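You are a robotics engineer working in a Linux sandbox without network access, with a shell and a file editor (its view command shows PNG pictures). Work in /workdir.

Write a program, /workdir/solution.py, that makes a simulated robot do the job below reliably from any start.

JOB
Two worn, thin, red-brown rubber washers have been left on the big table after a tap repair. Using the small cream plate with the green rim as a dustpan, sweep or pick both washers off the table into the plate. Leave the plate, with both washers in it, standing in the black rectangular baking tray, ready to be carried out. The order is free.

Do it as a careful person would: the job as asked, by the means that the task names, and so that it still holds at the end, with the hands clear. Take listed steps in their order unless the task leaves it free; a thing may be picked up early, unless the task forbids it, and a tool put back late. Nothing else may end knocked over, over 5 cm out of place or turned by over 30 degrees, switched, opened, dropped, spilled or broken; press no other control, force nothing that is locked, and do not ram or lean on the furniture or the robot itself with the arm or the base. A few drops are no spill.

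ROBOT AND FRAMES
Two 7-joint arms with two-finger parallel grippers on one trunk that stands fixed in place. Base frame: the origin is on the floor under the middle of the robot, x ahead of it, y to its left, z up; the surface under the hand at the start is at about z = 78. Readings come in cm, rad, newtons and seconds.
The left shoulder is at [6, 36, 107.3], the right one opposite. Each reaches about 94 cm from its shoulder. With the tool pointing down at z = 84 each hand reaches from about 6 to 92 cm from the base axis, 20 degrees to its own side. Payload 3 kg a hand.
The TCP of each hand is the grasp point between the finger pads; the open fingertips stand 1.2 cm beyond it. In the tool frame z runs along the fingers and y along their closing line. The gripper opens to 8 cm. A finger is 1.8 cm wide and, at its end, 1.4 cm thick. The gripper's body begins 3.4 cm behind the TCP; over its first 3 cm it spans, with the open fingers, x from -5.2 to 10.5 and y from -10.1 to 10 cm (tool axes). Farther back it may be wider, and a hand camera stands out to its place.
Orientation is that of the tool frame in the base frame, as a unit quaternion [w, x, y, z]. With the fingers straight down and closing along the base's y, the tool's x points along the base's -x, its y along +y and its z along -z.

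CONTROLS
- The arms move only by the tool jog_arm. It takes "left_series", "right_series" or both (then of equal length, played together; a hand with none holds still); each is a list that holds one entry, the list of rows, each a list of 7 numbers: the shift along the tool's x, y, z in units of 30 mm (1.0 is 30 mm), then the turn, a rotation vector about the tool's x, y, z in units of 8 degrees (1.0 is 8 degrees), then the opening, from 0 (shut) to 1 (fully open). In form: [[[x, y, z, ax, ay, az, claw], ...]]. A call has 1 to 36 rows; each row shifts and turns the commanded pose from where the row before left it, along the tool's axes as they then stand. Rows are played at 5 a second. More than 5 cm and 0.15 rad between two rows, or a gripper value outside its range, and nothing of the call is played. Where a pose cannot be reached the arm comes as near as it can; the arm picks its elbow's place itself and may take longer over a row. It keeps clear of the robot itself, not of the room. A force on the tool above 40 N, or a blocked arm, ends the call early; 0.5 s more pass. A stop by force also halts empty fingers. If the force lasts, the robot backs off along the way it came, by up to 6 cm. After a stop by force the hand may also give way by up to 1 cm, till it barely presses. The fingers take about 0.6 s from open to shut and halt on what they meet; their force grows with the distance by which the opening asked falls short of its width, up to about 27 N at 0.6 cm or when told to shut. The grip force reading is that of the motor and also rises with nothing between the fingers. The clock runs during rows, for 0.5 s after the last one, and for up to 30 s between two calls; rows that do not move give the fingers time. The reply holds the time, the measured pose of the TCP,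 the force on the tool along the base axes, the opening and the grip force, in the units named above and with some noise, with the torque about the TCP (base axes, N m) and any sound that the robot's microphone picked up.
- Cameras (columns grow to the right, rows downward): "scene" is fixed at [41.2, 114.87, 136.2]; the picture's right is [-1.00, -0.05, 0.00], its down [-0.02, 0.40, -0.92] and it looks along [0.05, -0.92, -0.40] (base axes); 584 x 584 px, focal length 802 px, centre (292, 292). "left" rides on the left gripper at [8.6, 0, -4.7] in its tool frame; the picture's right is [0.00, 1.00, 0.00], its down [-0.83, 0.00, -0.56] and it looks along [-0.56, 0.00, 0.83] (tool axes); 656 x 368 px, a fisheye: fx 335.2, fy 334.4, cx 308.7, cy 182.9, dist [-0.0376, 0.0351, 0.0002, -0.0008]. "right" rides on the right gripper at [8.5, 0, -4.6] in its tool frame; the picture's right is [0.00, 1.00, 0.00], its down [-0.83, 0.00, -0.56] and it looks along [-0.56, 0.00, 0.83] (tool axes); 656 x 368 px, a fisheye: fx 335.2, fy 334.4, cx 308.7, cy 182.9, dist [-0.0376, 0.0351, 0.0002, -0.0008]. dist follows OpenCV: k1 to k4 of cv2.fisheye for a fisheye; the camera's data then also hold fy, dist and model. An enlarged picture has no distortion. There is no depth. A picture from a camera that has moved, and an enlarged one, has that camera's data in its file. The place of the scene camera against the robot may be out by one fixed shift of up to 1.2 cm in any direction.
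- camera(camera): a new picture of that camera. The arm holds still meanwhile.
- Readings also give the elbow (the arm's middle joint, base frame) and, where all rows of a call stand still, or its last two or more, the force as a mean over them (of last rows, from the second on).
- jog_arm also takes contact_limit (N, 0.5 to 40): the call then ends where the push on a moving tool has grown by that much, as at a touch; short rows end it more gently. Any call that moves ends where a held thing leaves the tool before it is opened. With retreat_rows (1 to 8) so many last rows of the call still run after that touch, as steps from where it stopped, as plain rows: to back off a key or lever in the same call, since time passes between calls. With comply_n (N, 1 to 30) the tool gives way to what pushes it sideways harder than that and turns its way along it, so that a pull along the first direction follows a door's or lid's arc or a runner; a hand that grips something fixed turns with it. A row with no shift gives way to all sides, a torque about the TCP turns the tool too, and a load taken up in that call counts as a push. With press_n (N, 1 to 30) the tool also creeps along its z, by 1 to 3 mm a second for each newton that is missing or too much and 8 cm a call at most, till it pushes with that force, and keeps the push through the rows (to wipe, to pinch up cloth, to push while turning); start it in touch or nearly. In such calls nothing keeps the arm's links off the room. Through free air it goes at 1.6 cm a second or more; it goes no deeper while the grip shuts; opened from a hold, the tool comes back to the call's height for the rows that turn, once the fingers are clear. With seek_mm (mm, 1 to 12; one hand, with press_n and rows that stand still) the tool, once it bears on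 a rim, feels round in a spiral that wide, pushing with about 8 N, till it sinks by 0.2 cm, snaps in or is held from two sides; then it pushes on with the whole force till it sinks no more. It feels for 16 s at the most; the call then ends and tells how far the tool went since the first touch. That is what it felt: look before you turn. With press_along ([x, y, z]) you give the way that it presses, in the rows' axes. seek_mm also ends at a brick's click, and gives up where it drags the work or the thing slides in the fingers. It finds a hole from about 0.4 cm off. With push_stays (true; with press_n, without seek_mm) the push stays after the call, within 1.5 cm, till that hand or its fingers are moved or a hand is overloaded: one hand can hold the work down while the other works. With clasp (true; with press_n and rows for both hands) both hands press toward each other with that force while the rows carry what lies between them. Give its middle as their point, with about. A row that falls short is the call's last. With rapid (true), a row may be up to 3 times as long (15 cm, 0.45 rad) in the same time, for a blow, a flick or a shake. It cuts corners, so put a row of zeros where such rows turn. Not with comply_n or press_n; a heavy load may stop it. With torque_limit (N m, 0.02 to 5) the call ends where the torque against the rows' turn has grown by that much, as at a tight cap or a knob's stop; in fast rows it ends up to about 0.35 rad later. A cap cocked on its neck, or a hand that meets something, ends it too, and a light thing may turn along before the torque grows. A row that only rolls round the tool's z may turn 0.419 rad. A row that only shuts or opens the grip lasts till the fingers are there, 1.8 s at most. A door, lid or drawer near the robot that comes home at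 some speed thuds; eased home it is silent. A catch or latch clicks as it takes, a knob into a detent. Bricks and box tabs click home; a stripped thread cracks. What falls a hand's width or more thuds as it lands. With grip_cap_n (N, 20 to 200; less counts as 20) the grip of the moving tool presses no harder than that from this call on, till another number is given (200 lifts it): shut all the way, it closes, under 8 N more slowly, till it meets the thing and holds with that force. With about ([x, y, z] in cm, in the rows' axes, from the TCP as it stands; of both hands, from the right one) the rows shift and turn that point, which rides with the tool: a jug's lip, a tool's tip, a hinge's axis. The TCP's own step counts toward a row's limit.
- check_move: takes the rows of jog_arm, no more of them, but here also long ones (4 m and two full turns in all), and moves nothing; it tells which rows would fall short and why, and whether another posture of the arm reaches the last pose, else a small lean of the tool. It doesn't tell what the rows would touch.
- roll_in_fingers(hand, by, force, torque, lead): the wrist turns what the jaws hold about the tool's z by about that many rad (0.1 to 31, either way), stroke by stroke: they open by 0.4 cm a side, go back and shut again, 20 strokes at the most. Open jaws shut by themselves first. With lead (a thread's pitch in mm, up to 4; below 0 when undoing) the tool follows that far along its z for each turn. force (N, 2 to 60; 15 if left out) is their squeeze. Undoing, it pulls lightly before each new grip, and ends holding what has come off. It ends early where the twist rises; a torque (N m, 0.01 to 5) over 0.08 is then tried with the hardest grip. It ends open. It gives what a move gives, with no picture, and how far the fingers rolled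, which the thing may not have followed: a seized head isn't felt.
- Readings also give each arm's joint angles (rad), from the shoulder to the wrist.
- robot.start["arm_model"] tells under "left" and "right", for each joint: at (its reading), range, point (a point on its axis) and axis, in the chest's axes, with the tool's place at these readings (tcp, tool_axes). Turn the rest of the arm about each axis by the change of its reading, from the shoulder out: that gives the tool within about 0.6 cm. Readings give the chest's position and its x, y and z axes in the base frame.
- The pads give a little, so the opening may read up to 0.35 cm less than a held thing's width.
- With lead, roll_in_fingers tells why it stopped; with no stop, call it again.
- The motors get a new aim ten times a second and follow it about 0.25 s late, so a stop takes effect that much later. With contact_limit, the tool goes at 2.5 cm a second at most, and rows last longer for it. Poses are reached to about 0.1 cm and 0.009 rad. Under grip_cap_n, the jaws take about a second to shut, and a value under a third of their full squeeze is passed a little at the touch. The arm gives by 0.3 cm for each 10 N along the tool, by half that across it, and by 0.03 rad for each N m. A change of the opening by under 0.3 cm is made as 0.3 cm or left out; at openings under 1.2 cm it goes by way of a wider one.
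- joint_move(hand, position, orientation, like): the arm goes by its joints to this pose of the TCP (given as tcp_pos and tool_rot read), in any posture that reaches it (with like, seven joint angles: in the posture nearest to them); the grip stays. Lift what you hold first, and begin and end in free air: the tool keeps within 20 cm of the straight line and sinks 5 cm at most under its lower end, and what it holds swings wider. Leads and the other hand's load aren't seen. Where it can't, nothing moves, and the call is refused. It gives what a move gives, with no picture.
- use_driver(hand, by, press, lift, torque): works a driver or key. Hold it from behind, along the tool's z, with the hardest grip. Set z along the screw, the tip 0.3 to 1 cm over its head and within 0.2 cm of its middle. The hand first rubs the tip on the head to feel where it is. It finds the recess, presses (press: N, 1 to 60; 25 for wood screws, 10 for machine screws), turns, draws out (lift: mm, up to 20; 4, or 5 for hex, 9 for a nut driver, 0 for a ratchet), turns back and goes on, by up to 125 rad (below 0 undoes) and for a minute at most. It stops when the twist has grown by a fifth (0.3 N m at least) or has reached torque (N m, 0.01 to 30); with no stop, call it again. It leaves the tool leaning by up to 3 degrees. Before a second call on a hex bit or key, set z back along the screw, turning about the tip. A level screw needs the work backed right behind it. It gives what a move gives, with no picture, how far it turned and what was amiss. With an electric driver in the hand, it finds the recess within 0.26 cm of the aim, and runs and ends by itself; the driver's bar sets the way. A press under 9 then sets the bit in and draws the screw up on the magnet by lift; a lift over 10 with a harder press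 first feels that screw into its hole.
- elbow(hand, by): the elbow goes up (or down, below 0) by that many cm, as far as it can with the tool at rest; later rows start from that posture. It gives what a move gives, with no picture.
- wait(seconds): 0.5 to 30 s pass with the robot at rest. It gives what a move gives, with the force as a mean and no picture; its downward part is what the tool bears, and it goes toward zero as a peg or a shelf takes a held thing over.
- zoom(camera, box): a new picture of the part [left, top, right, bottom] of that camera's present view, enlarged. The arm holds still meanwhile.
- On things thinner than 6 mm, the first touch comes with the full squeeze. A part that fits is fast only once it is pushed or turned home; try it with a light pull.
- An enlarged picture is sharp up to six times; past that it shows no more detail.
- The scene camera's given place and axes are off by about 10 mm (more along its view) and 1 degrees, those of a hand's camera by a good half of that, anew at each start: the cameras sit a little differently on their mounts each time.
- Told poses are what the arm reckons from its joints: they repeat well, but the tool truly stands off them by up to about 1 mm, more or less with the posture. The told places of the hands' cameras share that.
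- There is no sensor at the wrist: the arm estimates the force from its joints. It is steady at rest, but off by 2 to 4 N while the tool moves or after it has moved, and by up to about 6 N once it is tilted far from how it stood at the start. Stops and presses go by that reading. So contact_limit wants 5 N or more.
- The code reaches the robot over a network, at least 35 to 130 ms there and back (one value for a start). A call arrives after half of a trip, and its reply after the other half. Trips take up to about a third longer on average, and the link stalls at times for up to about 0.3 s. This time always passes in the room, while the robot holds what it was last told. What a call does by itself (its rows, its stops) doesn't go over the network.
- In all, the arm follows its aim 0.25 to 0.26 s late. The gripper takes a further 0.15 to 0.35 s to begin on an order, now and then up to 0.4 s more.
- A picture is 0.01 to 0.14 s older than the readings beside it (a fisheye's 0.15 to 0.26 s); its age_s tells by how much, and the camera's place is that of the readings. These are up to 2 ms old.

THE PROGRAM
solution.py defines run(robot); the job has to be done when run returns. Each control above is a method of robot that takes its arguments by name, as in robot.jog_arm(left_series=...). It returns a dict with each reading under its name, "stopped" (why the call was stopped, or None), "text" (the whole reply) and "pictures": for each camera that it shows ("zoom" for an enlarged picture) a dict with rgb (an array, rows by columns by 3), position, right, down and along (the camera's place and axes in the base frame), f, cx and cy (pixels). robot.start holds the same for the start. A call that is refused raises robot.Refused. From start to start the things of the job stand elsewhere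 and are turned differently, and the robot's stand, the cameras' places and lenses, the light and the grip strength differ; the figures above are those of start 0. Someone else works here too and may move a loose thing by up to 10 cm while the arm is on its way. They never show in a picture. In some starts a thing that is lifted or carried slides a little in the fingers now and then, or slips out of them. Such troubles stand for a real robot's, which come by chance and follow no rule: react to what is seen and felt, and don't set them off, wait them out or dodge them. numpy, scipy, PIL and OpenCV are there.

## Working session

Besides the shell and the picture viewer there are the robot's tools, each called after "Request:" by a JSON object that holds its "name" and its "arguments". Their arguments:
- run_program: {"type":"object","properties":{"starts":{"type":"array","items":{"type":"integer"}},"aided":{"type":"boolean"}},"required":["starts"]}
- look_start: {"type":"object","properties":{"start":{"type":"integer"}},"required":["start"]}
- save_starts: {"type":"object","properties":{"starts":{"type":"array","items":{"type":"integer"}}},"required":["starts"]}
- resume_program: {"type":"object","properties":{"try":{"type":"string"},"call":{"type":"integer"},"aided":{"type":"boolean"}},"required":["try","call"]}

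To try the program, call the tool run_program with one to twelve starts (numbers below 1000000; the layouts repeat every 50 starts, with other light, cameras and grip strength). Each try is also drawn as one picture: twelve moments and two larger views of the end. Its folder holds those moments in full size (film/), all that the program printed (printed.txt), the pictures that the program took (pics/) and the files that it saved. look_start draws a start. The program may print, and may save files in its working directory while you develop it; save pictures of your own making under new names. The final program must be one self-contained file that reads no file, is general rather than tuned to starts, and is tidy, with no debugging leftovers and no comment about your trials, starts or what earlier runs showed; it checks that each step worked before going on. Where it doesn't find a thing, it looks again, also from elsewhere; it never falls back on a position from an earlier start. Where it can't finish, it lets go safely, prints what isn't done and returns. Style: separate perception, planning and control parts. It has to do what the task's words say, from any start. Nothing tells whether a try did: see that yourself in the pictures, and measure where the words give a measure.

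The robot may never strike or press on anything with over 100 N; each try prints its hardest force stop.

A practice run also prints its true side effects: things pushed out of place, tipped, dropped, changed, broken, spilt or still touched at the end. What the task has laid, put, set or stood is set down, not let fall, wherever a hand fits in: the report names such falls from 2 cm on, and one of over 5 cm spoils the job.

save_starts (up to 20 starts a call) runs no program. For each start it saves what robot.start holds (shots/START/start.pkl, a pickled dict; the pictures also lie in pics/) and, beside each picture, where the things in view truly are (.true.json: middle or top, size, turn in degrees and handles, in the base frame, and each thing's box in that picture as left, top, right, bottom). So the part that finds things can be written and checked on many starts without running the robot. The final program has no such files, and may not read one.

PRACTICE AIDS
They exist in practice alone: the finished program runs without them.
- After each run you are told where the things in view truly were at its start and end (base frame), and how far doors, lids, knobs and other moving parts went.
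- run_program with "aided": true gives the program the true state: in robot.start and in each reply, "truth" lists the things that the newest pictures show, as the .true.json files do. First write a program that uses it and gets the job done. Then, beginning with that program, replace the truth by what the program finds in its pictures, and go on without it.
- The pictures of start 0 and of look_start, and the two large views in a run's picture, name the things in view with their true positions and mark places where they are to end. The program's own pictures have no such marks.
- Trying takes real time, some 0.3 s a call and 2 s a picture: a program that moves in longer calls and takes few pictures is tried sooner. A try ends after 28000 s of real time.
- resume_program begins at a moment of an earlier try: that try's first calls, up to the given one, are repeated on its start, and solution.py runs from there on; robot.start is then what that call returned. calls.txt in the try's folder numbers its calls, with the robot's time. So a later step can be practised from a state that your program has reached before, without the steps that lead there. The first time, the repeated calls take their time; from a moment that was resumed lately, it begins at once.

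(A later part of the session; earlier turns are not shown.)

```bash
cd /workdir && cat src/a_head.py src/b_perception.py
```

```text
"""Pick both tap washers into the small plate and stand the plate in the baking tray.

The left hand does the work and looks with its own camera. It lays the washers in the
plate one by one. As it is too wide to pinch the plate level, it then hooks the plate's
lip, rolls the plate up a little on its foot, carries it low and rolls it down in the
tray. Before each part it looks how things stand, so a part that goes amiss is redone.

Lengths are in cm and angles in degrees, in the base frame.
"""
from contextlib import suppress
from dataclasses import dataclass, field, replace
from itertools import product

import cv2
import numpy as np
from scipy.ndimage import gaussian_filter1d
from scipy.optimize import least_squares
from scipy.spatial.transform import Rotation

# The things. Heights count from a thing's underside.
TABLE_Z = 78.0
PLATE_RADIUS, PLATE_HEIGHT = 9.5, 2.4
PLATE_FOOT_RADIUS, PLATE_FLOOR = 5.2, 0.5
WELL_RADIUS, RIM_SLOPE = 6.3, 15.0
LIP_HEIGHT = 2.0                        # of the lip's underside
BAND_RADIUS, BAND_HEIGHT = 9.3, 2.2     # the green band on the lip
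PLATE_PROFILE = ((0.0, PLATE_FLOOR), (4.7, PLATE_FLOOR), (5.5, 1.0), (6.5, 1.6), (8.0, 2.0),
                 (PLATE_RADIUS, PLATE_HEIGHT))      # radius and height along its upper face
TRAY_HALF = np.array([17.0, 13.0])
TRAY_HEIGHT, TRAY_FLOOR, TRAY_WALL = 2.5, 0.4, 0.5
TRAY_FLARE = 0.2                        # how far the walls lean out for each cm of height
WASHER_RADIUS, WASHER_HEIGHT, WASHER_COUNT = 1.2, 0.3, 2
LOW_HEIGHT, TALL_HEIGHT = 2.7, 55.0     # allowed for other things on the table

# The robot.
SHOULDER = np.array([6.0, 36.0, 107.3])
ARM_LENGTH, ARM_FOLDED = 71.9, 17.0     # from the shoulder to the wrist, at the most and at the least
WRIST_BEHIND, WRIST_BESIDE = 20.7, 8.8  # the wrist against the TCP and the tool's axis
FINGERTIP, FINGER_WIDTH, FINGER_THICKNESS, FULL_OPENING = 1.25, 1.8, 1.4, 8.0
TOOL_DOWN = np.diag([-1.0, 1.0, -1.0])
WORK_MIDDLE, WORK_HALF = np.array([55.0, 20.0]), np.array([50.0, 75.0])
UP = np.array([0.0, 0.0, 1.0])


class Setback(Exception):
    """A step did not work out; the job may be taken up again after a new look."""


# --------------------------------------------------------------------------- geometry

def sin(angle):
    return np.sin(np.radians(angle))


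def cos(angle):
    return np.cos(np.radians(angle))


def wrap(angle):
    return (angle + 180.0) % 360.0 - 180.0


def heading(angle):
    """Level unit vector(s) at this angle from the base's x."""
    return np.stack([cos(angle), sin(angle)], axis=-1)


def bearing(xy):
    """The direction in which the left shoulder sees this point."""
    dx, dy = np.asarray(xy)[:2] - SHOULDER[:2]
    return float(np.degrees(np.arctan2(dy, dx)))


def at_height(xy, z):
    xy = np.asarray(xy, float)
    return np.concatenate([xy, np.broadcast_to(np.asarray(z, float)[..., None], xy.shape[:-1] + (1,))], axis=-1)


def distance(a, b):
    return float(np.linalg.norm(np.asarray(a)[:2] - np.asarray(b)[:2]))


def finger_boxes(opening):
    """One finger as boxes (lowest and highest corner) in the tool frame; the other is its mirror image."""
    half = opening / 2
    return np.array([[[-0.9, half, -0.8], [0.9, half + FINGER_THICKNESS, FINGERTIP]],
                     [[-1.0, half, -1.6], [1.0, half + 2.0, -0.8]],
                     [[-1.1, half, -3.4], [1.1, half + 2.7, -1.6]]])


@dataclass(frozen=True)
class Pose:
    """A pose of the TCP. With all angles zero the fingers point down and the camera faces ahead."""
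    pos: np.ndarray
    yaw: float = 0.0    # where the camera faces; never wrapped, so it keeps track of the wrist's wind-up
    tilt: float = 0.0   # the fingers swing to the camera's left
    lean: float = 0.0   # the fingers swing the way the camera faces

    @property
    def axes(self):
        return Rotation.from_euler("ZXY", [self.yaw, self.tilt, -self.lean], degrees=True).as_matrix() @ TOOL_DOWN

    @staticmethod
    def from_reading(pos, quaternion, near_yaw):
        axes = Rotation.from_quat(np.roll(quaternion, -1)).as_matrix()
        yaw, tilt, pitch = Rotation.from_matrix(axes @ TOOL_DOWN).as_euler("ZXY", degrees=True)
        return Pose(np.array(pos, float), near_yaw + wrap(yaw - near_yaw), tilt, -pitch)

    def shifted(self, by):
        return replace(self, pos=self.pos + by)

    def with_z(self, z):
        return replace(self, pos=at_height(self.pos[:2], z))

    def blend(self, other, share):
        return Pose(*(a + share * (b - a) for a, b in zip(vars(self).values(), vars(other).values())))

    def span(self, other):
        """Shift and turn on the way to the other pose."""
        turn = np.linalg.norm([other.yaw - self.yaw, other.tilt - self.tilt, other.lean - self.lean])
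        return float(np.linalg.norm(other.pos - self.pos)), float(turn)


@dataclass(frozen=True, eq=False)
class Plate:
    xy: np.ndarray
    base: float     # height of the middle of its foot
    slope: tuple = (0.0, 0.0)   # the level part of its axis, which points downhill

    @property
    def axes(self):
        return Rotation.from_rotvec([-self.slope[1], self.slope[0], 0.0]).as_matrix()

    @property
    def band_centre(self):
        return at_height(self.xy, self.base) + BAND_HEIGHT * self.axes[:, 2]

    def band(self, angles, radius=BAND_RADIUS):
        """Points of the band in these directions from its middle."""
        return self.band_centre + radius * heading(angles) @ self.axes.T[:2]

    def swung(self, pivot, angle):
        """The sloping plate after its low side has sunk by this angle about the pivot."""
        downhill = np.array(self.slope) / np.linalg.norm(self.slope)
        turn = Rotation.from_rotvec(angle * np.array([-downhill[1], downhill[0], 0.0]), degrees=True)
        foot = pivot + turn.apply(at_height(self.xy, self.base) - pivot)
        return Plate(foot[:2], foot[2], tuple(self.slope + np.radians(angle) * downhill))

    @property
    def is_level(self):
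        return np.linalg.norm(self.slope) < sin(1.8)

    def surface(self, xy):
        """Height of the plate's upper face at this place."""
        offset = xy - self.xy
        return self.base + np.interp(np.linalg.norm(offset), *zip(*PLATE_PROFILE)) - offset @ self.slope


@dataclass(frozen=True, eq=False)
class Washer:
    xy: np.ndarray
    base: float


@dataclass(frozen=True)
class Tray:
    xy: np.ndarray
    yaw: float      # of the long side

    @property
    def axes(self):
        return np.array([heading(self.yaw), heading(self.yaw + 90.0)])

    def room_around(self, xy):
        """Distance from points to the nearest wall's inner face; negative outside."""
        local = (np.asarray(xy) - self.xy) @ self.axes.T
        spare = TRAY_HALF - TRAY_WALL - np.abs(local)
        return np.maximum(spare.min(axis=-1), 0.0) - np.linalg.norm(np.minimum(spare, 0.0), axis=-1)

    def outline(self, spacing=0.5, spare_corner=0.0):
        """Points along the outer walls and their outward normals."""
        points, normals = [], []
        for axis in (0, 1):
            half = TRAY_HALF[1 - axis] - spare_corner
            run = np.linspace(-half, half, int(2 * half / spacing) + 1)[:, None] * self.axes[1 - axis]
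            for normal in (self.axes[axis], -self.axes[axis]):
                points.append(self.xy + TRAY_HALF[axis] * normal + run)
                normals.append(np.broadcast_to(normal, run.shape))
        return np.vstack(points), np.vstack(normals)


@dataclass(frozen=True)
class Surroundings:
    table: np.ndarray   # corners of the cloth's outline
    low: np.ndarray     # points on low things that are not part of the job
    tall: np.ndarray    # points on tall ones

    def room_around(self, xy):
        """Distance from a point to the table's edge; negative outside."""
        return cv2.pointPolygonTest(np.float32(self.table), (float(xy[0]), float(xy[1])), True)


@dataclass
class Scene:
    """Where the things were last seen."""
    plate: Plate = None
    tray: Tray = None
    washers: list = field(default_factory=list)
    surroundings: Surroundings = None
    missed_hooks: list = field(default_factory=list)    # directions from which the plate's lip was missed

    def is_in_plate(self, washer):
        return distance(washer.xy, self.plate.xy) < WELL_RADIUS

    def is_on_plate(self, washer):
        return distance(washer.xy, self.plate.xy) < PLATE_RADIUS and washer.base > self.plate.base + PLATE_FLOOR / 2

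    @property
    def loose_washers(self):
        return [washer for washer in self.washers if not self.is_in_plate(washer)]

    @property
    def washers_missing(self):
        return WASHER_COUNT - sum(map(self.is_in_plate, self.washers))

    @property
    def plate_in_tray(self):
        return self.tray.room_around(self.plate.xy) > PLATE_RADIUS + 0.5

    @property
    def plate_is_perched(self):
        """Whether the plate leans on something or lies across the tray's wall."""
        outside = self.tray.room_around(self.plate.xy) < -PLATE_RADIUS
        return not (self.plate.is_level and (outside or self.plate_in_tray))

    def shortfalls(self):
        """What is not done yet, in words."""
        if self.plate is None or self.tray is None:
            return ["the plate and the tray are not both found, so no washer is picked up"]
        wanting = {f"{self.washers_missing} of the {WASHER_COUNT} washers not in the plate": self.washers_missing > 0,
                   "the plate does not stand in the tray": self.plate_is_perched or not self.plate_in_tray}
        return [words for words, is_so in wanting.items() if is_so]

    def ground_at(self, xy):
        return TABLE_Z + TRAY_FLOOR * (self.tray is not None and self.tray.room_around(xy) > 0.0)


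# ------------------------------------------------------------------------- perception

@dataclass(frozen=True)
class Camera:
    """A fisheye camera; the columns of `axes` are the picture's right, its down and the view."""
    pos: np.ndarray
    axes: np.ndarray
    focal: np.ndarray
    centre: np.ndarray
    dist: np.ndarray

    @staticmethod
    def of(picture):
        axes = Rotation.from_matrix(np.column_stack([picture[key] for key in ("right", "down", "along")])).as_matrix()
        return Camera(np.asarray(picture["position"], float), axes, np.array([picture["f"], picture["fy"]]),
                      np.array([picture["cx"], picture["cy"]]), np.asarray(picture["dist"], float))

    def remounted(self, mount):
        """The camera after a small shift and turn (six numbers) along its own axes."""
        turn = Rotation.from_rotvec(mount[3:], degrees=True).as_matrix()
        return replace(self, pos=self.pos + self.axes @ mount[:3], axes=self.axes @ turn)

    def _bent(self, angle):
        return angle * np.polyval(np.append(self.dist[::-1], 1.0), angle ** 2)

    def pixels(self, points):
        local = (points - self.pos) @ self.axes
        aside = np.linalg.norm(local[..., :2], axis=-1, keepdims=True) + 1e-9
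        angle = np.minimum(np.arctan2(aside, local[..., 2:]), 1.5)
        return self.centre + self.focal * self._bent(angle) * local[..., :2] / aside

    def on_plane(self, pixels, point, normal):
        """Where the pixels' rays meet the plane through this point."""
        flat = (pixels - self.centre) / self.focal
        bent = np.linalg.norm(flat, axis=-1, keepdims=True) + 1e-9
        angle = bent
        for _ in range(8):
            angle = angle * bent / self._bent(angle)
        rays = np.concatenate([np.sin(angle) * flat / bent, np.cos(angle)], axis=-1) @ self.axes.T
        return self.pos + rays * ((point - self.pos) @ normal / (rays @ normal))[..., None]


@dataclass(frozen=True)
class Shades:
    """Logarithmic brightness and hues, all relative to the tablecloth; NaN where nothing is seen."""
    light: np.ndarray
    red: np.ndarray       # against green
    yellow: np.ndarray    # against blue

    @property
    def seen(self):
        return np.isfinite(self.light)

    @property
    def green(self):
        return np.minimum(-self.red, self.yellow - self.red / 2)

    @property
    def neutral(self):
        return np.hypot(self.red, self.yellow) < 0.25

    @property
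    def cloth(self):
        return self.neutral & (self.light > -0.65)

    @property
    def black(self):
        return (np.abs(self.red) < 0.3) & (self.light < -0.65)

    @property
    def rubber(self):
        return (self.red > 0.35) & (self.yellow < 1.6 * self.red)


def log_shades(rgb):
    red, green, blue = np.moveaxis(np.log(rgb.astype(np.float32) + 6.0), -1, 0)
    return np.dstack([(red + green + blue) / 3, red - green, (red + green) / 2 - blue])


def cloth_shade(picture):
    """The usual shade of the pale parts of a picture that shows much of the table."""
    shades = log_shades(picture["rgb"]).reshape(-1, 3)
    pale = shades[np.hypot(shades[:, 1], shades[:, 2]) < 0.35]
    return np.median(pale[pale[:, 0] > np.percentile(pale[:, 0], 90) - 0.7], axis=0)


class View:
    """A picture of the hand's camera, with the fingers and the lens's dark corners left out."""

    def __init__(self, picture, pose, opening, mount, cloth):
        self.told = Camera.of(picture)
        self.camera = self.told.remounted(mount)
        self.image = log_shades(picture["rgb"]) - cloth
        pixels = np.dstack(np.indices(self.image.shape[:2])[::-1])
        self.image[np.linalg.norm((pixels - self.told.centre) / self.told.focal, axis=-1) > 1.02] = np.nan
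        for low, high in finger_boxes(opening):
            corners = np.array(list(product(*zip(low - 0.5, high + 0.5))))
            for finger in (corners, corners * (1, -1, 1)):
                self.leave_out(pose.pos + finger @ pose.axes.T)

    def leave_out(self, points):
        """Blanks the part of the picture that the body between these points covers."""
        hidden = np.zeros(self.image.shape[:2], np.uint8)
        cv2.fillConvexPoly(hidden, cv2.convexHull(np.int32(self.camera.pixels(points))), 1)
        self.image[hidden > 0] = np.nan

    def sample(self, points):
        """The shades at a two-dimensional array of points in the room."""
        where = self.camera.pixels(points).astype(np.float32)
        values = cv2.remap(self.image, where, None, cv2.INTER_LINEAR, borderValue=(np.nan,) * 3)
        return Shades(*np.moveaxis(values, -1, 0))


def grid(centre, half, cell):
    """Level points, `cell` apart, in a square or oblong round the centre."""
    steps = [cell * np.arange(-count, count + 1) for count in np.int32(np.ceil(np.broadcast_to(half, 2) / cell))]
    return centre + np.stack(np.meshgrid(*steps, indexing="ij"), axis=-1)


def mean_under(stencil, values):
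    """For each cell, the mean of the values under a stencil centred on it; NaN counts as zero."""
    weights = np.float32(stencil / stencil.sum())
    return cv2.filter2D(np.nan_to_num(np.float32(values)), -1, weights, borderType=cv2.BORDER_CONSTANT)


def ring(inner, outer, cell):
    radius = np.linalg.norm(grid(0.0, outer, cell), axis=-1)
    return (radius >= inner) & (radius <= outer)


def best_cell(score):
    return np.unravel_index(np.argmax(score), score.shape)


def refine(misfit, start, steps, tolerance):
    """The values near the start that fit best, with misfits past the tolerance discounted; and those misfits."""
    fit = least_squares(lambda by: misfit(start + by * steps), np.zeros(len(start)), loss="cauchy", f_scale=tolerance)
    return start + fit.x * steps, np.abs(fit.fun)


def green_ridge(shades, axis, cell):
    """How much greener each sample is than its neighbours to both sides along this axis."""
    green = gaussian_filter1d(np.maximum(shades.green, -0.08), 0.08 / cell, axis)
    aside = round(0.45 / cell)
    return green - np.maximum(np.roll(green, aside, axis), np.roll(green, -aside, axis))


def band_pixels(view, plate, reach=0.8):
    """Pixels of the green band within reach of where this plate would have it.

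    Also gives the share of the band's visible part on which it is found.
    """
    cell = 0.025
    offsets = np.arange(-reach - 0.5, reach + 0.5, cell)
    points = plate.band(np.arange(0.0, 360.0, 3.0), BAND_RADIUS + offsets[:, None, None])
    shades = view.sample(points)
    ridge = np.nan_to_num(green_ridge(shades, 0, cell)) * (np.abs(offsets) <= reach)[:, None]
    visible = shades.seen[np.abs(offsets) < 0.8].all(axis=0)
    found = visible & (ridge.max(axis=0) > 0.02)
    return view.camera.pixels(points[ridge.argmax(axis=0)[found], found]), found.sum() / max(visible.sum(), 1)


def band_misfit(camera, pixels, plate):
    centre = plate.band_centre
    return np.linalg.norm(camera.on_plane(pixels, centre, plate.axes[:, 2]) - centre, axis=-1) - BAND_RADIUS


def fit_plate(view, guess, level=True):
    """The plate near the guess, if its band is seen and is round. Finding its slope wants all of it in view."""
    def plate_of(values):
        return Plate(values[:2], values[2], (0.0, 0.0) if level else tuple(values[3:]))

    values, steps = np.array([[*guess.xy, guess.base, *guess.slope], [1.0, 1.0, 1.0, 0.1, 0.1]])[:, :3 if level else 5]
    for reach in (1.6, 0.6) if level else (2.2, 1.6, 1.2, 0.6):
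        pixels, share = band_pixels(view, plate_of(values), reach)
        if len(pixels) < (32 if level else 60):
            return None
        values, misfits = refine(lambda v: band_misfit(view.camera, pixels, plate_of(v)), values, steps, 0.15)
    is_round = share * np.mean(misfits < 0.15) > 0.6
    return plate_of(values) if is_round and abs(values[2] - guess.base) < 3.5 else None


def find_plate(view, level=True):
    """The plate, anywhere in view."""
    cell = 0.2
    xy = grid(WORK_MIDDLE, WORK_HALF, cell)
    shades = view.sample(at_height(xy, TABLE_Z + BAND_HEIGHT))
    ridge = np.clip(np.fmax(green_ridge(shades, 0, cell), green_ridge(shades, 1, cell)), 0.0, 0.06)
    band, face = ring(BAND_RADIUS - 0.5, BAND_RADIUS + 0.5, cell), ring(0.0, 8.5, cell)
    score = mean_under(band, ridge) * mean_under(face, shades.cloth)
    return fit_plate(view, Plate(xy[best_cell(score)], TABLE_Z), level)


def fit_mount(views, plates):
    """The camera's shift and turn on its mount that makes these views of one plate agree.

    Gives the mount, the plate and the typical misfit that is left.
    """
    bands = [band_pixels(view, plate)[0] for view, plate in zip(views, plates)]

    def misfit(values):
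        mount, plate = values[:6], Plate(values[6:8], values[8])
        errors = [band_misfit(view.told.remounted(mount), pixels, plate) for view, pixels in zip(views, bands)]
        return np.concatenate(errors + [0.15 * mount, [plate.base - TABLE_Z]])

    start = np.concatenate([np.zeros(6), plates[-1].xy, [TABLE_Z]])
    fit = least_squares(misfit, least_squares(misfit, start).x, loss="soft_l1", f_scale=0.05)
    return fit.x[:6], Plate(fit.x[6:8], fit.x[8]), float(np.percentile(np.abs(fit.fun), 75))


def droop(view, held_plate, grip):
    """By how many degrees the held plate's far edge hangs lower than it should; infinite if that edge is not seen."""
    downhill = np.degrees(np.arctan2(held_plate.slope[1], held_plate.slope[0]))
    far_edge, angles = downhill + np.arange(-40.0, 41.0, 2.0), np.arange(-8.0, 20.0, 0.1)
    shades = view.sample(np.array([held_plate.swung(grip, angle).band(far_edge) for angle in angles]))
    # The band is greener and darker than the plate's face just inside it.
    bandlike = gaussian_filter1d(shades.green - 0.2 * shades.light, 2.0, axis=0)
    contrast = np.median(np.nan_to_num(bandlike[:-10] - bandlike[10:]), axis=1)
    return angles[contrast.argmax()] if contrast.max() > 0.07 else np.inf


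def find_washers(view, base, centre=WORK_MIDDLE, half=WORK_HALF):
    """Red-brown discs of a washer's size that lie at this height on plain ground."""
    cell = 0.12
    xy = grid(centre, np.add(half, 2.5), cell)
    shades = view.sample(at_height(xy, base + WASHER_HEIGHT))
    rubber = shades.rubber
    around = ring(WASHER_RADIUS + 0.45, WASHER_RADIUS + 1.0, cell)
    pale, black = mean_under(around, shades.cloth), mean_under(around, shades.black)
    plain = np.maximum(pale + 0.6 * black, black)
    score = mean_under(ring(0.6, WASHER_RADIUS - 0.15, cell), rubber) * plain
    washers = []
    while score.max() > 0.75:
        spot = peak = xy[best_cell(score)]
        for _ in range(2):
            spot = xy[rubber & (np.linalg.norm(xy - spot, axis=-1) < WASHER_RADIUS + 0.35)].mean(axis=0)
        washers.append(Washer(spot, base))
        score[np.linalg.norm(xy - peak, axis=-1) < 1.8] = 0.0
    return washers


def settled(view, washer, scene):
    """The washer, moved along the line of sight onto what it lies on."""
    sight = at_height(washer.xy, washer.base + WASHER_HEIGHT) - view.camera.pos

    def lying_at(base):
        return Washer(view.camera.pos[:2] + sight[:2] * (base + WASHER_HEIGHT - view.camera.pos[2]) / sight[2], base)

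    on_plate = washer
    for _ in range(6):
        on_plate = lying_at((on_plate.base + scene.plate.surface(on_plate.xy)) / 2)
    return on_plate if distance(on_plate.xy, scene.plate.xy) < PLATE_RADIUS else lying_at(scene.ground_at(washer.xy))


def fit_tray(view, guess):
    """The tray near the guess, from the places where its black walls end against the cloth.

    Also gives the share of its outline that is seen to fit.
    """
    tray, cell = guess, 0.1
    for reach in (3.5, 2.2):
        edge, normal = tray.outline(spacing=1.0, spare_corner=2.0)
        # A wall that faces the camera ends at its foot, the others at their top.
        facing = np.sum((view.camera.pos[:2] - edge) * normal, axis=1) > TRAY_FLARE * (view.camera.pos[2] - TABLE_Z)
        offsets = np.arange(-reach, reach, cell)
        points = edge + (offsets[:, None] - facing * TRAY_FLARE * TRAY_HEIGHT)[..., None] * normal
        shades = view.sample(at_height(points, TABLE_Z + ~facing * TRAY_HEIGHT))
        span = np.arange(-8, 9)[:, None]
        step = mean_under(span < 0, shades.black) + mean_under(span > 0, shades.cloth)
        found = step.max(axis=0) > 1.8
        walls, sides = (edge + offsets[step.argmax(axis=0), None] * normal)[found], normal[found] @ tray.axes.T
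        if np.abs(sides).sum(axis=0).min() < 8:
            return guess, 0.0

        def misfit(values):
            local = (walls - values[:2]) @ Tray(values[:2], values[2]).axes.T
            return np.sum(local * sides, axis=1) - np.abs(sides) @ TRAY_HALF
        values, misfits = refine(misfit, np.append(tray.xy, tray.yaw), (1.0, 1.0, 4.0), 0.3)
        tray = Tray(values[:2], values[2])
    return tray, np.sum(misfits < 0.7) / len(edge)


def guess_tray(view):
    """The likeliest place of a black oblong of the tray's size with cloth around it, if there is one."""
    cell = 1.0
    xy = grid(WORK_MIDDLE, WORK_HALF + TRAY_HALF[0], cell)
    shades = view.sample(at_height(xy, TABLE_Z + TRAY_HEIGHT / 2))
    offsets = grid(0.0, np.linalg.norm(TRAY_HALF) + 4.0, cell)
    best, guess = 0.25, None
    for yaw in range(0, 180, 6):
        room = Tray(np.zeros(2), yaw).room_around(offsets)
        inside, around = (room > 0.0) & (room < 3.0), (room < -1.0) & (room > -3.5)
        score = mean_under(inside, shades.black) * mean_under(around, shades.cloth)
        if score.max() > best:
            best, guess = score.max(), Tray(xy[best_cell(score)], yaw)
    return guess


def tray_mismatch(view, tray, held_plate):
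    """The area near the camera, past the held plate, on which the view contradicts this place of the tray."""
    outline = held_plate.band(np.arange(0.0, 360.0, 5.0), PLATE_RADIUS + 0.8)
    view.leave_out(np.vstack([outline + 0.6 * held_plate.axes[:, 2], outline - 0.8 * held_plate.axes[:, 2]]))
    cell, reach, foot = 0.5, 32.0, view.camera.pos[:2]
    xy = grid(foot, reach, cell)
    shades = view.sample(at_height(xy, TABLE_Z))
    at_wall_height = xy + (foot - xy) * TRAY_HEIGHT / (view.camera.pos[2] - TABLE_Z)
    room = np.maximum(tray.room_around(xy), tray.room_around(at_wall_height))
    bare = (room > 0.8) & shades.neutral & (shades.light > -0.35)
    covered = (room < -2.0) & (room > -9.0) & shades.black & (shades.light < -1.0)
    return np.sum((bare | covered) & (np.linalg.norm(xy - foot, axis=-1) < reach)) * cell ** 2


def find_surroundings(views, tray, plate):
    """The table's outline and the other things on it. Small or black ones count as low, the rest as tall."""
    cell = 0.4
    xy = grid(WORK_MIDDLE, WORK_HALF, cell)
    maps = [view.sample(at_height(xy, TABLE_Z + LOW_HEIGHT / 2)) for view in views]

    def outlines(mask, narrowest):
        mask = cv2.morphologyEx(np.uint8(mask), cv2.MORPH_OPEN, np.uint8(ring(0.0, narrowest / 2, cell)))
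        return cv2.findContours(mask, cv2.RETR_EXTERNAL, cv2.CHAIN_APPROX_NONE)[0]

    def points(outline):
        return xy[tuple(outline[:, 0, ::-1].T)]

    patches = [outlines(shades.cloth & (shades.red < 0.08), 4.0) for shades in maps]
    cloths = [max(found, key=cv2.contourArea) for found in patches if found]
    under_tray = outlines(tray.room_around(xy) > 0.0, 4.0)
    hull = cv2.convexHull(np.vstack([*cloths, *under_tray]))
    table = cv2.fillConvexPoly(np.zeros(xy.shape[:2], np.uint8), hull, 1)
    inland = cv2.erode(table, np.uint8(ring(0.0, 3.0, cell))) > 0
    unknown = (tray.room_around(xy) < -2.5) & (np.linalg.norm(xy - plate.xy, axis=-1) > PLATE_RADIUS + 2.5)
    low, tall = [np.empty((0, 3))], [np.empty((0, 3))]
    for shades in maps:
        other = unknown & shades.seen & ~shades.cloth & ~shades.rubber
        for outline in outlines(other & inland, 1.2):
            low += [at_height(points(outline)[::2], TABLE_Z + z) for z in (LOW_HEIGHT / 2, LOW_HEIGHT)]
        for outline in outlines(other & ~shades.neutral & ~shades.black, 6.0):
            if inland[tuple(outline[:, 0, ::-1].T)].any():
                tall += [at_height(points(outline)[::5], TABLE_Z + z) for z in np.arange(4.0, TALL_HEIGHT, 5.0)]
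    return Surroundings(points(hull), np.vstack(low), np.vstack(tall))
```

```bash
cd /workdir && cat src/c_plan.py
```

```text
# --------------------------------------------------------------------------- planning

LOOK_HEIGHT, CARRY_HEIGHT = 3.2, 3.5
HOOK_TILT, HOOK_OPENING = 4.5, 6.5
ROLL_UP = ((3.0, 7.0), (6.0, 11.0), (10.0, 19.0), (15.0, 27.0), (20.0, 33.0))   # the plate's roll, the hand's tilt
WASHER_OPENING, RELEASE_OPENING = 4.2, 2.8
ELBOW_ROOM = 5.0        # wanted before the arm is fully folded
TOO_COSTLY = 300.0      # a plan of this cost touches something or is out of reach
BODY_BOXES = np.array([[[-5.2, 0.0, -10.0], [3.2, 10.2, -3.4]],
                       [[0.0, 0.0, -10.0], [10.5, 2.2, -3.4]],
                       [[-9.0, 0.0, -28.0], [9.0, 9.0, -10.0]]])


def hand_gap(pose, opening, points):
    """Least distance from the points to the hand, taken as a few boxes in the tool frame."""
    boxes = np.concatenate([finger_boxes(opening), BODY_BOXES])
    local = (points - pose.pos) @ pose.axes
    local[:, 1] = np.abs(local[:, 1])
    outside = np.maximum(np.maximum(boxes[:, None, 0] - local, local - boxes[:, None, 1]), 0.0)
    return float(np.linalg.norm(outside, axis=-1).min(initial=np.inf))


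def level_gap(xy, points):
    return float(np.linalg.norm(points[:, :2] - xy, axis=1).min(initial=np.inf))


def circle(xy, radius, z, spacing=0.5):
    angles = np.linspace(0.0, 360.0, int(2 * np.pi * radius / spacing) + 1, endpoint=False)
    return at_height(xy + radius * heading(angles), z)


def low_points(scene, xy, leave_out=()):
    """Points near this place on the low things that the hand could run into."""
    edge, normal = scene.tray.outline()
    points = [scene.surroundings.low]
    points += [at_height(edge - inset * normal, TABLE_Z + TRAY_HEIGHT) for inset in (0.0, TRAY_WALL)]
    points += [circle(washer.xy, WASHER_RADIUS, washer.base + WASHER_HEIGHT)
               for washer in scene.washers if washer not in leave_out]
    if scene.plate not in leave_out:
        points += [circle(scene.plate.xy, radius, scene.plate.base + z) for radius, z in PLATE_PROFILE[2:]]
    points = np.vstack(points)
    return points[np.linalg.norm(points[:, :2] - xy, axis=1) < 25.0]


def crowding(gap, enough):
    """Cost of a clearance: nothing from `enough` on, steep towards a touch."""
    return 400.0 * max(0.0, 1.0 - gap / enough) ** 2


def tall_crowding(scene, pose):
    return crowding(hand_gap(pose, FULL_OPENING, scene.surroundings.tall), 8.0)


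def stretch(pose):
    """Least distance from the shoulder to the wrist with the hand in this pose."""
    x, y, z = (SHOULDER - pose.pos) @ pose.axes
    return np.hypot(np.hypot(x, y) - WRIST_BESIDE, z + WRIST_BEHIND)


def elbow_room(pose):
    """How much nearer to the shoulder the hand could come."""
    return min(stretch(pose), distance(pose.pos, SHOULDER)) - ARM_FOLDED


def cramp(pose):
    """Cost of a folded arm."""
    return (max(0.0, 34.0 - stretch(pose)) / 4.0) ** 2 + crowding(elbow_room(pose), ELBOW_ROOM + 1.0)


def strain(pose):
    """Cost of a wound-up or straightened wrist and of a folded or stretched arm."""
    reach, ahead = stretch(pose), bearing(pose.pos)
    outward = np.degrees(np.arcsin(pose.axes[:2, 2] @ heading(ahead)))
    straightened = max(0.0, outward - np.interp(distance(pose.pos, SHOULDER), (55.0, 70.0, 78.0), (11.0, 22.0, 33.0)))
    return (((pose.yaw - ahead + 30.0) / 35.0) ** 2 + (straightened / 3.0) ** 2 + cramp(pose)
            + max(0.0, reach - ARM_LENGTH + 6.0) ** 2 + 3.0 * crowding(ARM_LENGTH - reach, 1.5))


def unfolded(pose, room=ELBOW_ROOM):
    """The pose, moved away from the shoulder until the elbow has this much room."""
    while elbow_room(pose) < room:
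        pose = pose.shifted(at_height(0.5 * heading(bearing(pose.pos)), 0.0))
    return pose


def way_round(start, end):
    """The straight way to the end, bent round the shoulder where it would fold the arm too far."""
    room = min(ELBOW_ROOM, elbow_room(start), elbow_room(end))
    between = [start.blend(end, share) for share in np.linspace(0.0, 1.0, 8)[1:-1]]
    return [unfolded(pose, room) for pose in between if elbow_room(pose) < room - 0.3] + [end]


def view_pose(xy, height, turn=0.0):
    """A pose, fingers down, whose camera looks at this point of the table from the shoulder's side of it."""
    ahead = bearing(xy)
    spot = xy - (0.55 * (height + 4.7) - 8.6) * heading(ahead + turn) - 4.0 * abs(sin(turn)) * heading(ahead)
    pose = Pose(at_height(spot, TABLE_Z + height), ahead + turn)
    while stretch(pose) > ARM_LENGTH - 3.0:
        pose = pose.shifted(at_height(-heading(bearing(pose.pos)), 0.0))
    return unfolded(pose)


@dataclass(frozen=True)
class LipHold:
    """A way to hold the plate: one finger in its well, the other's pad hooked under its lip."""
    plate: Plate
    yaw: float
    side: int       # +1: the hand is on the camera's right of the plate

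    @property
    def outward(self):
        return heading(self.yaw - 90.0 * self.side)

    def _pose(self, radius, height, tilt):
        pos = at_height(self.plate.xy + radius * self.outward, self.plate.base + height)
        return Pose(pos, self.yaw, self.side * tilt)

    def _beside(self, pad, opening, tilt, lift):
        """The pose and opening with the outer pad this far from the plate's middle and its tip this high."""
        height = lift + FINGERTIP * cos(tilt) + (opening / 2 + FINGER_THICKNESS) * sin(tilt)
        return self._pose(pad - opening / 2 * cos(tilt) + (height - LIP_HEIGHT) * sin(tilt), height, tilt), opening

    def _rolled(self, roll, tilt):
        """The fingers are shut on the plate, which stands on the far edge of its foot."""
        along = PLATE_FOOT_RADIUS + np.interp(roll + tilt, (11.0, 17.5, 29.0, 52.0), (7.2, 7.0, 6.7, 6.55))
        above = np.interp(roll + tilt, (11.0, 29.0, 43.0), (1.43, 1.36, 1.25))
        radius = along * cos(roll) - above * sin(roll) - PLATE_FOOT_RADIUS
        return self._pose(radius, along * sin(roll) + above * cos(roll), tilt)

    def on_ground(self, base):
        return replace(self, plate=replace(self.plate, base=base))

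    def straddle(self):
        """The outer fingertip stands on the ground beside the lip."""
        return self._beside(10.2, HOOK_OPENING, HOOK_TILT, 0.0)[0]

    def slide_in(self):
        """The outer fingertip, pressed on the ground, brings the top of its pad under the lip."""
        return [self._beside(pad, HOOK_OPENING, HOOK_TILT, -0.15)[0] for pad in (10.2, 8.7)]

    def close_in(self):
        """Poses, each with its opening, that ease the lip up and slide the plate up to the inner finger."""
        return [self._beside(8.7, HOOK_OPENING, HOOK_TILT, 0.25), self.pushed()._beside(8.45, 3.4, 6.0, 0.32)]

    def pushed(self):
        """The hold as it is once the fingers have closed in."""
        return replace(self, plate=replace(self.plate, xy=self.plate.xy - 1.3 * self.outward))

    def roll_up(self):
        return [self._rolled(*stage) for stage in ROLL_UP]

    def aloft(self):
        return self.on_ground(TABLE_Z + CARRY_HEIGHT).roll_up()[-1]

    def plate_aloft(self):
        roll = ROLL_UP[-1][0]
        xy = self.plate.xy - PLATE_FOOT_RADIUS * (1.0 - cos(roll)) * self.outward
        base = TABLE_Z + CARRY_HEIGHT + PLATE_FOOT_RADIUS * sin(roll)
        return Plate(xy, base, tuple(-np.radians(roll) * self.outward))

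    def taken_along(self, pose, scene):
        """The hold that lets the plate straight down from this pose of the hand."""
        turned = replace(self, yaw=pose.yaw)
        xy = self.plate.xy + (pose.pos - turned.aloft().pos)[:2]
        return replace(turned, plate=Plate(xy, scene.ground_at(xy)))

    def roll_down(self):
        return self.roll_up()[:2:-1]

    def unhook(self):
        """Poses, each with its opening, that let the lip down and take the pad out from under it."""
        return [(self._rolled(10.0, 19.0), 1.5), (self._rolled(7.0, 13.0), 2.1), (self._rolled(3.5, 7.5), 2.8),
                self._beside(9.0, 4.4, 5.0, 0.3), self._beside(10.2, HOOK_OPENING, 5.0, 0.3)]

    def strain(self):
        return (strain(self.straddle()) + strain(self.aloft())) / 2


@dataclass(frozen=True)
class PlateMove:
    pickup: LipHold
    landing: LipHold
    bow: float      # how far the way bends to the left

    def way(self, shares):
        """The holds at these shares of the way."""
        start, end = self.pickup, self.landing
        chord = end.plate.xy - start.plate.xy
        left = np.array([-chord[1], chord[0]]) / max(np.linalg.norm(chord), 1.0)
        return [LipHold(Plate(start.plate.xy + share * chord + self.bow * sin(180.0 * share) * left, TABLE_Z),
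                        start.yaw + share * (end.yaw - start.yaw), start.side) for share in shares]

    def outline(self, start):
        """The main poses of the whole move for a hand that stands at the start."""
        down = self.pickup.straddle()
        carried = [hold.aloft() for hold in self.way(np.linspace(0.0, 1.0, 5))]
        return [*way_round(start, down.shifted(12.0 * UP)), down, *carried,
                *self.landing.roll_down(), self.landing.straddle()]


def lip_holds(plate, sides=(1, -1)):
    return [LipHold(plate, bearing(plate.xy) + turn, side) for side in sides for turn in range(-150, 91, 10)]


def cheapest(candidates, cost, count):
    """The best candidates, each after its cost."""
    return sorted(((cost(candidate), candidate) for candidate in candidates), key=lambda pair: pair[0])[:count]


def plan_pickups(scene, side):
    points = low_points(scene, scene.plate.xy, leave_out=(scene.plate,))
    beside = points[np.linalg.norm(points[:, :2] - scene.plate.xy, axis=1) > PLATE_RADIUS - 1.0]

    def cost(hold):
        stages = [(hold.straddle(), HOOK_OPENING), *hold.close_in(), (hold.pushed().roll_up()[-1], 0.5)]
        gap = min(hand_gap(pose, opening, points) for pose, opening in stages)
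        footing = scene.surroundings.room_around(hold.plate.xy + 11.0 * hold.outward)
        shoved = max(0.0, PLATE_RADIUS + 0.5 - level_gap(hold.pushed().plate.xy, beside))
        missed = sum(40.0 * max(0.0, 1.0 - distance(hold.outward, outward) / 0.5) for outward in scene.missed_hooks)
        return (hold.strain() + crowding(gap, 1.2) + crowding(footing, 4.0) + 6.0 * shoved ** 2 + missed
                + tall_crowding(scene, hold.straddle()) + tall_crowding(scene, hold.aloft()))
    return cheapest(lip_holds(scene.plate, [side]), cost, 6)


def plan_landings(scene, side):
    tray = scene.tray
    spots = tray.xy + np.array(list(product((-4.5, -2.0, 0.0, 2.0, 4.5), (-0.8, 0.0, 0.8)))) @ tray.axes
    washers = np.array([washer.xy for washer in scene.loose_washers]).reshape(-1, 2)

    def cost(hold):
        xy = hold.plate.xy
        finger = xy + 12.3 * hold.outward
        room = crowding(tray.room_around(xy) - PLATE_RADIUS, 2.4) + crowding(tray.room_around(finger), 1.2)
        return hold.strain() + room + 0.5 * distance(xy, tray.xy) + crowding(level_gap(xy, washers), PLATE_RADIUS + 3.0)
    holds = [hold for xy in spots for hold in lip_holds(Plate(xy, TABLE_Z + TRAY_FLOOR), [side])]
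    return cheapest(holds, cost, 6)


def way_cost(scene, move):
    """The plate keeps over the table, off tall things and the shoulder, and goes round low things where it can."""
    around, holds = scene.surroundings, move.way(np.linspace(0.1, 0.9, 9))
    spots = [hold.plate.xy for hold in holds]
    over_low = max(0.0, PLATE_RADIUS + 2.5 - min(level_gap(xy, around.low) for xy in spots))
    return ((move.bow / 3.0) ** 2 + over_low ** 2 + crowding(min(map(around.room_around, spots)), PLATE_RADIUS)
            + crowding(min(level_gap(xy, around.tall) for xy in spots) - PLATE_RADIUS, 6.0)
            + max(cramp(hold.aloft()) for hold in holds))


def plan_plate_moves(scene):
    """Ways to bring the plate into the tray, best first."""
    rated = []
    for side in (1, -1):
        pickups, landings = plan_pickups(scene, side), plan_landings(scene, side)
        bows = [PlateMove(pickups[0][1], landings[0][1], bow) for bow in range(-12, 13, 2)]
        bow = min(bows, key=lambda move: way_cost(scene, move)).bow
        for (first, pickup), (last, landing) in product(pickups, landings):
            move = PlateMove(pickup, landing, bow)
            poses = [hold.aloft() for hold in move.way((0.25, 0.5, 0.75, 1.0))]
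            passing = max(tall_crowding(scene, pose) + cramp(pose) for pose in poses)
            rated.append((first + last + passing + abs(landing.yaw - pickup.yaw) / 40.0, move))
    return [move for _, move in sorted(rated, key=lambda pair: pair[0])]


def plan_refuge(scene, move, share):
    """The share of the way, near this one, at which a drooping plate can be let down on free ground."""
    def free_radius(xy):
        return min(-scene.tray.room_around(xy) - 3.0, level_gap(xy, scene.surroundings.low) - 2.0)

    def is_free(hold):
        return free_radius(hold.plate.xy) > PLATE_RADIUS and free_radius(hold.plate.xy + 12.0 * hold.outward) > 1.0

    here = move.way([share])[0]
    if scene.tray.room_around(here.plate.xy - 8.0 * here.outward) > 0.0:
        return 1.0
    shares = np.arange(share, 0.0, -0.04)
    return next((share for share, hold in zip(shares, move.way(shares)) if is_free(hold)), 0.0)


def plan_drag(scene):
    """The pose of the shut fingers in the well of a perched plate, and the shift that brings it onto flat ground."""
    plate, tray, around = scene.plate, scene.tray, scene.surroundings
    downhill = np.array(plate.slope) / max(np.linalg.norm(plate.slope), sin(3.0))
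    inward = tray.room_around(plate.xy + 2.0 * downhill) > 0.0

    def spot_cost(xy):
        from_wall = (tray.room_around(xy) if inward else -tray.room_around(xy) - TRAY_WALL) - PLATE_RADIUS
        cost = distance(xy, plate.xy) - 0.5 * downhill @ (xy - plate.xy) + crowding(from_wall, 2.2)
        if not inward:
            cost += crowding(around.room_around(xy), PLATE_RADIUS)
            cost += crowding(level_gap(xy, around.low), PLATE_RADIUS + 1.5)
        return cost
    spots = [plate.xy + far * heading(angle) for far in np.arange(1.5, 14.0) for angle in range(0, 360, 10)]
    shift = cheapest(spots, spot_cost, 1)[0][1] - plate.xy
    ahead = np.degrees(np.arctan2(shift[1], shift[0]))
    washers = np.vstack([np.empty((0, 3))] + [circle(washer.xy, WASHER_RADIUS, 0.0) for washer in scene.washers])
    poses = [Pose(at_height(xy, plate.surface(xy) + FINGERTIP), bearing(xy) + turn) for turn in range(-110, 61, 10)
             for xy in plate.xy + 3.0 * heading(ahead + np.arange(-60, 61, 10))]

    def pose_cost(pose):
        gap = hand_gap(pose.with_z(FINGERTIP), 0.0, washers)
        lead = heading(ahead) @ (pose.pos[:2] - plate.xy)
        return strain(pose) + strain(pose.shifted(at_height(shift, 0.0))) + crowding(gap, 0.5) - 10.0 * lead
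    return cheapest(poses, pose_cost, 1)[0][1], at_height(shift + 0.6 * heading(ahead), 0.0)


def tips_at(spot, yaw, lean):
    """The pose with the fingertips flat on this point of a ground that slopes as the fingers lean."""
    pose = Pose(spot, yaw, lean=lean)
    return pose.shifted(-FINGERTIP * pose.axes[:, 2])


def reaching_poses(spot, leans):
    """Poses with the fingertips on level ground at this point.

    Those that lean out or in by these angles stand on an edge, and reach farther out or in.
    """
    ahead = bearing(spot)
    poses = [tips_at(spot, ahead + turn, 0.0) for turn in range(-130, 71, 10)]
    for sign, lean, turn in product((1, -1), leans, range(-45, 46, 15)):
        onto_edge = at_height(0.3 * sign * FINGER_WIDTH * heading(ahead + turn), FINGER_WIDTH / 2 * sin(lean))
        poses.append(tips_at(spot + onto_edge, ahead + turn, sign * lean))
    return poses


def plan_washer_grasp(scene, washer):
    """The cost and the pose with the fingertips on the ground on both sides of the washer."""
    spot, ahead = at_height(washer.xy, washer.base), bearing(washer.xy)
    if scene.is_on_plate(washer):
        dx, dy = washer.xy - scene.plate.xy
        yaws = ahead + wrap(np.degrees(np.arctan2(dy, dx)) + np.array([0.0, 180.0]) - ahead + 30.0) - 30.0
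        poses = [tips_at(spot, yaws[0], RIM_SLOPE), tips_at(spot, yaws[1], -RIM_SLOPE)]
        points = low_points(scene, washer.xy, leave_out=(washer, scene.plate))
    else:
        poses = reaching_poses(spot, leans=(12.0, 20.0))
        points = low_points(scene, washer.xy, leave_out=(washer,))

    def cost(pose):
        gap = hand_gap(pose, WASHER_OPENING, points)
        return strain(pose) + abs(pose.lean) + crowding(gap, 1.5) + tall_crowding(scene, pose)
    return cheapest(poses, cost, 1)[0]


def plan_washer_drop(scene, hold):
    """The cost and the pose that lays a held washer on the plate's floor, clear of this hold's finger."""
    plate = scene.plate
    points = low_points(scene, plate.xy)
    wanted = plate.xy - 1.0 * hold.outward + np.outer((1.7, -1.7), heading(hold.yaw))
    spots = [*wanted, *circle(plate.xy, 2.4, 0.0, spacing=1.5)[:, :2], plate.xy]

    def cost(candidate):
        xy, pose = candidate
        gap = min(hand_gap(pose, RELEASE_OPENING, points), level_gap(xy, points) - WASHER_RADIUS)
        astray = level_gap(xy, wanted)
        return strain(pose) + abs(pose.lean) + crowding(gap, 0.8) + tall_crowding(scene, pose) + 6.0 * astray ** 2
    floor = plate.base + PLATE_FLOOR
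    candidates = [(xy, pose) for xy in spots for pose in reaching_poses(at_height(xy, floor), leans=(10.0,))]
    least, (_, pose) = cheapest(candidates, cost, 1)[0]
    return least, pose
```

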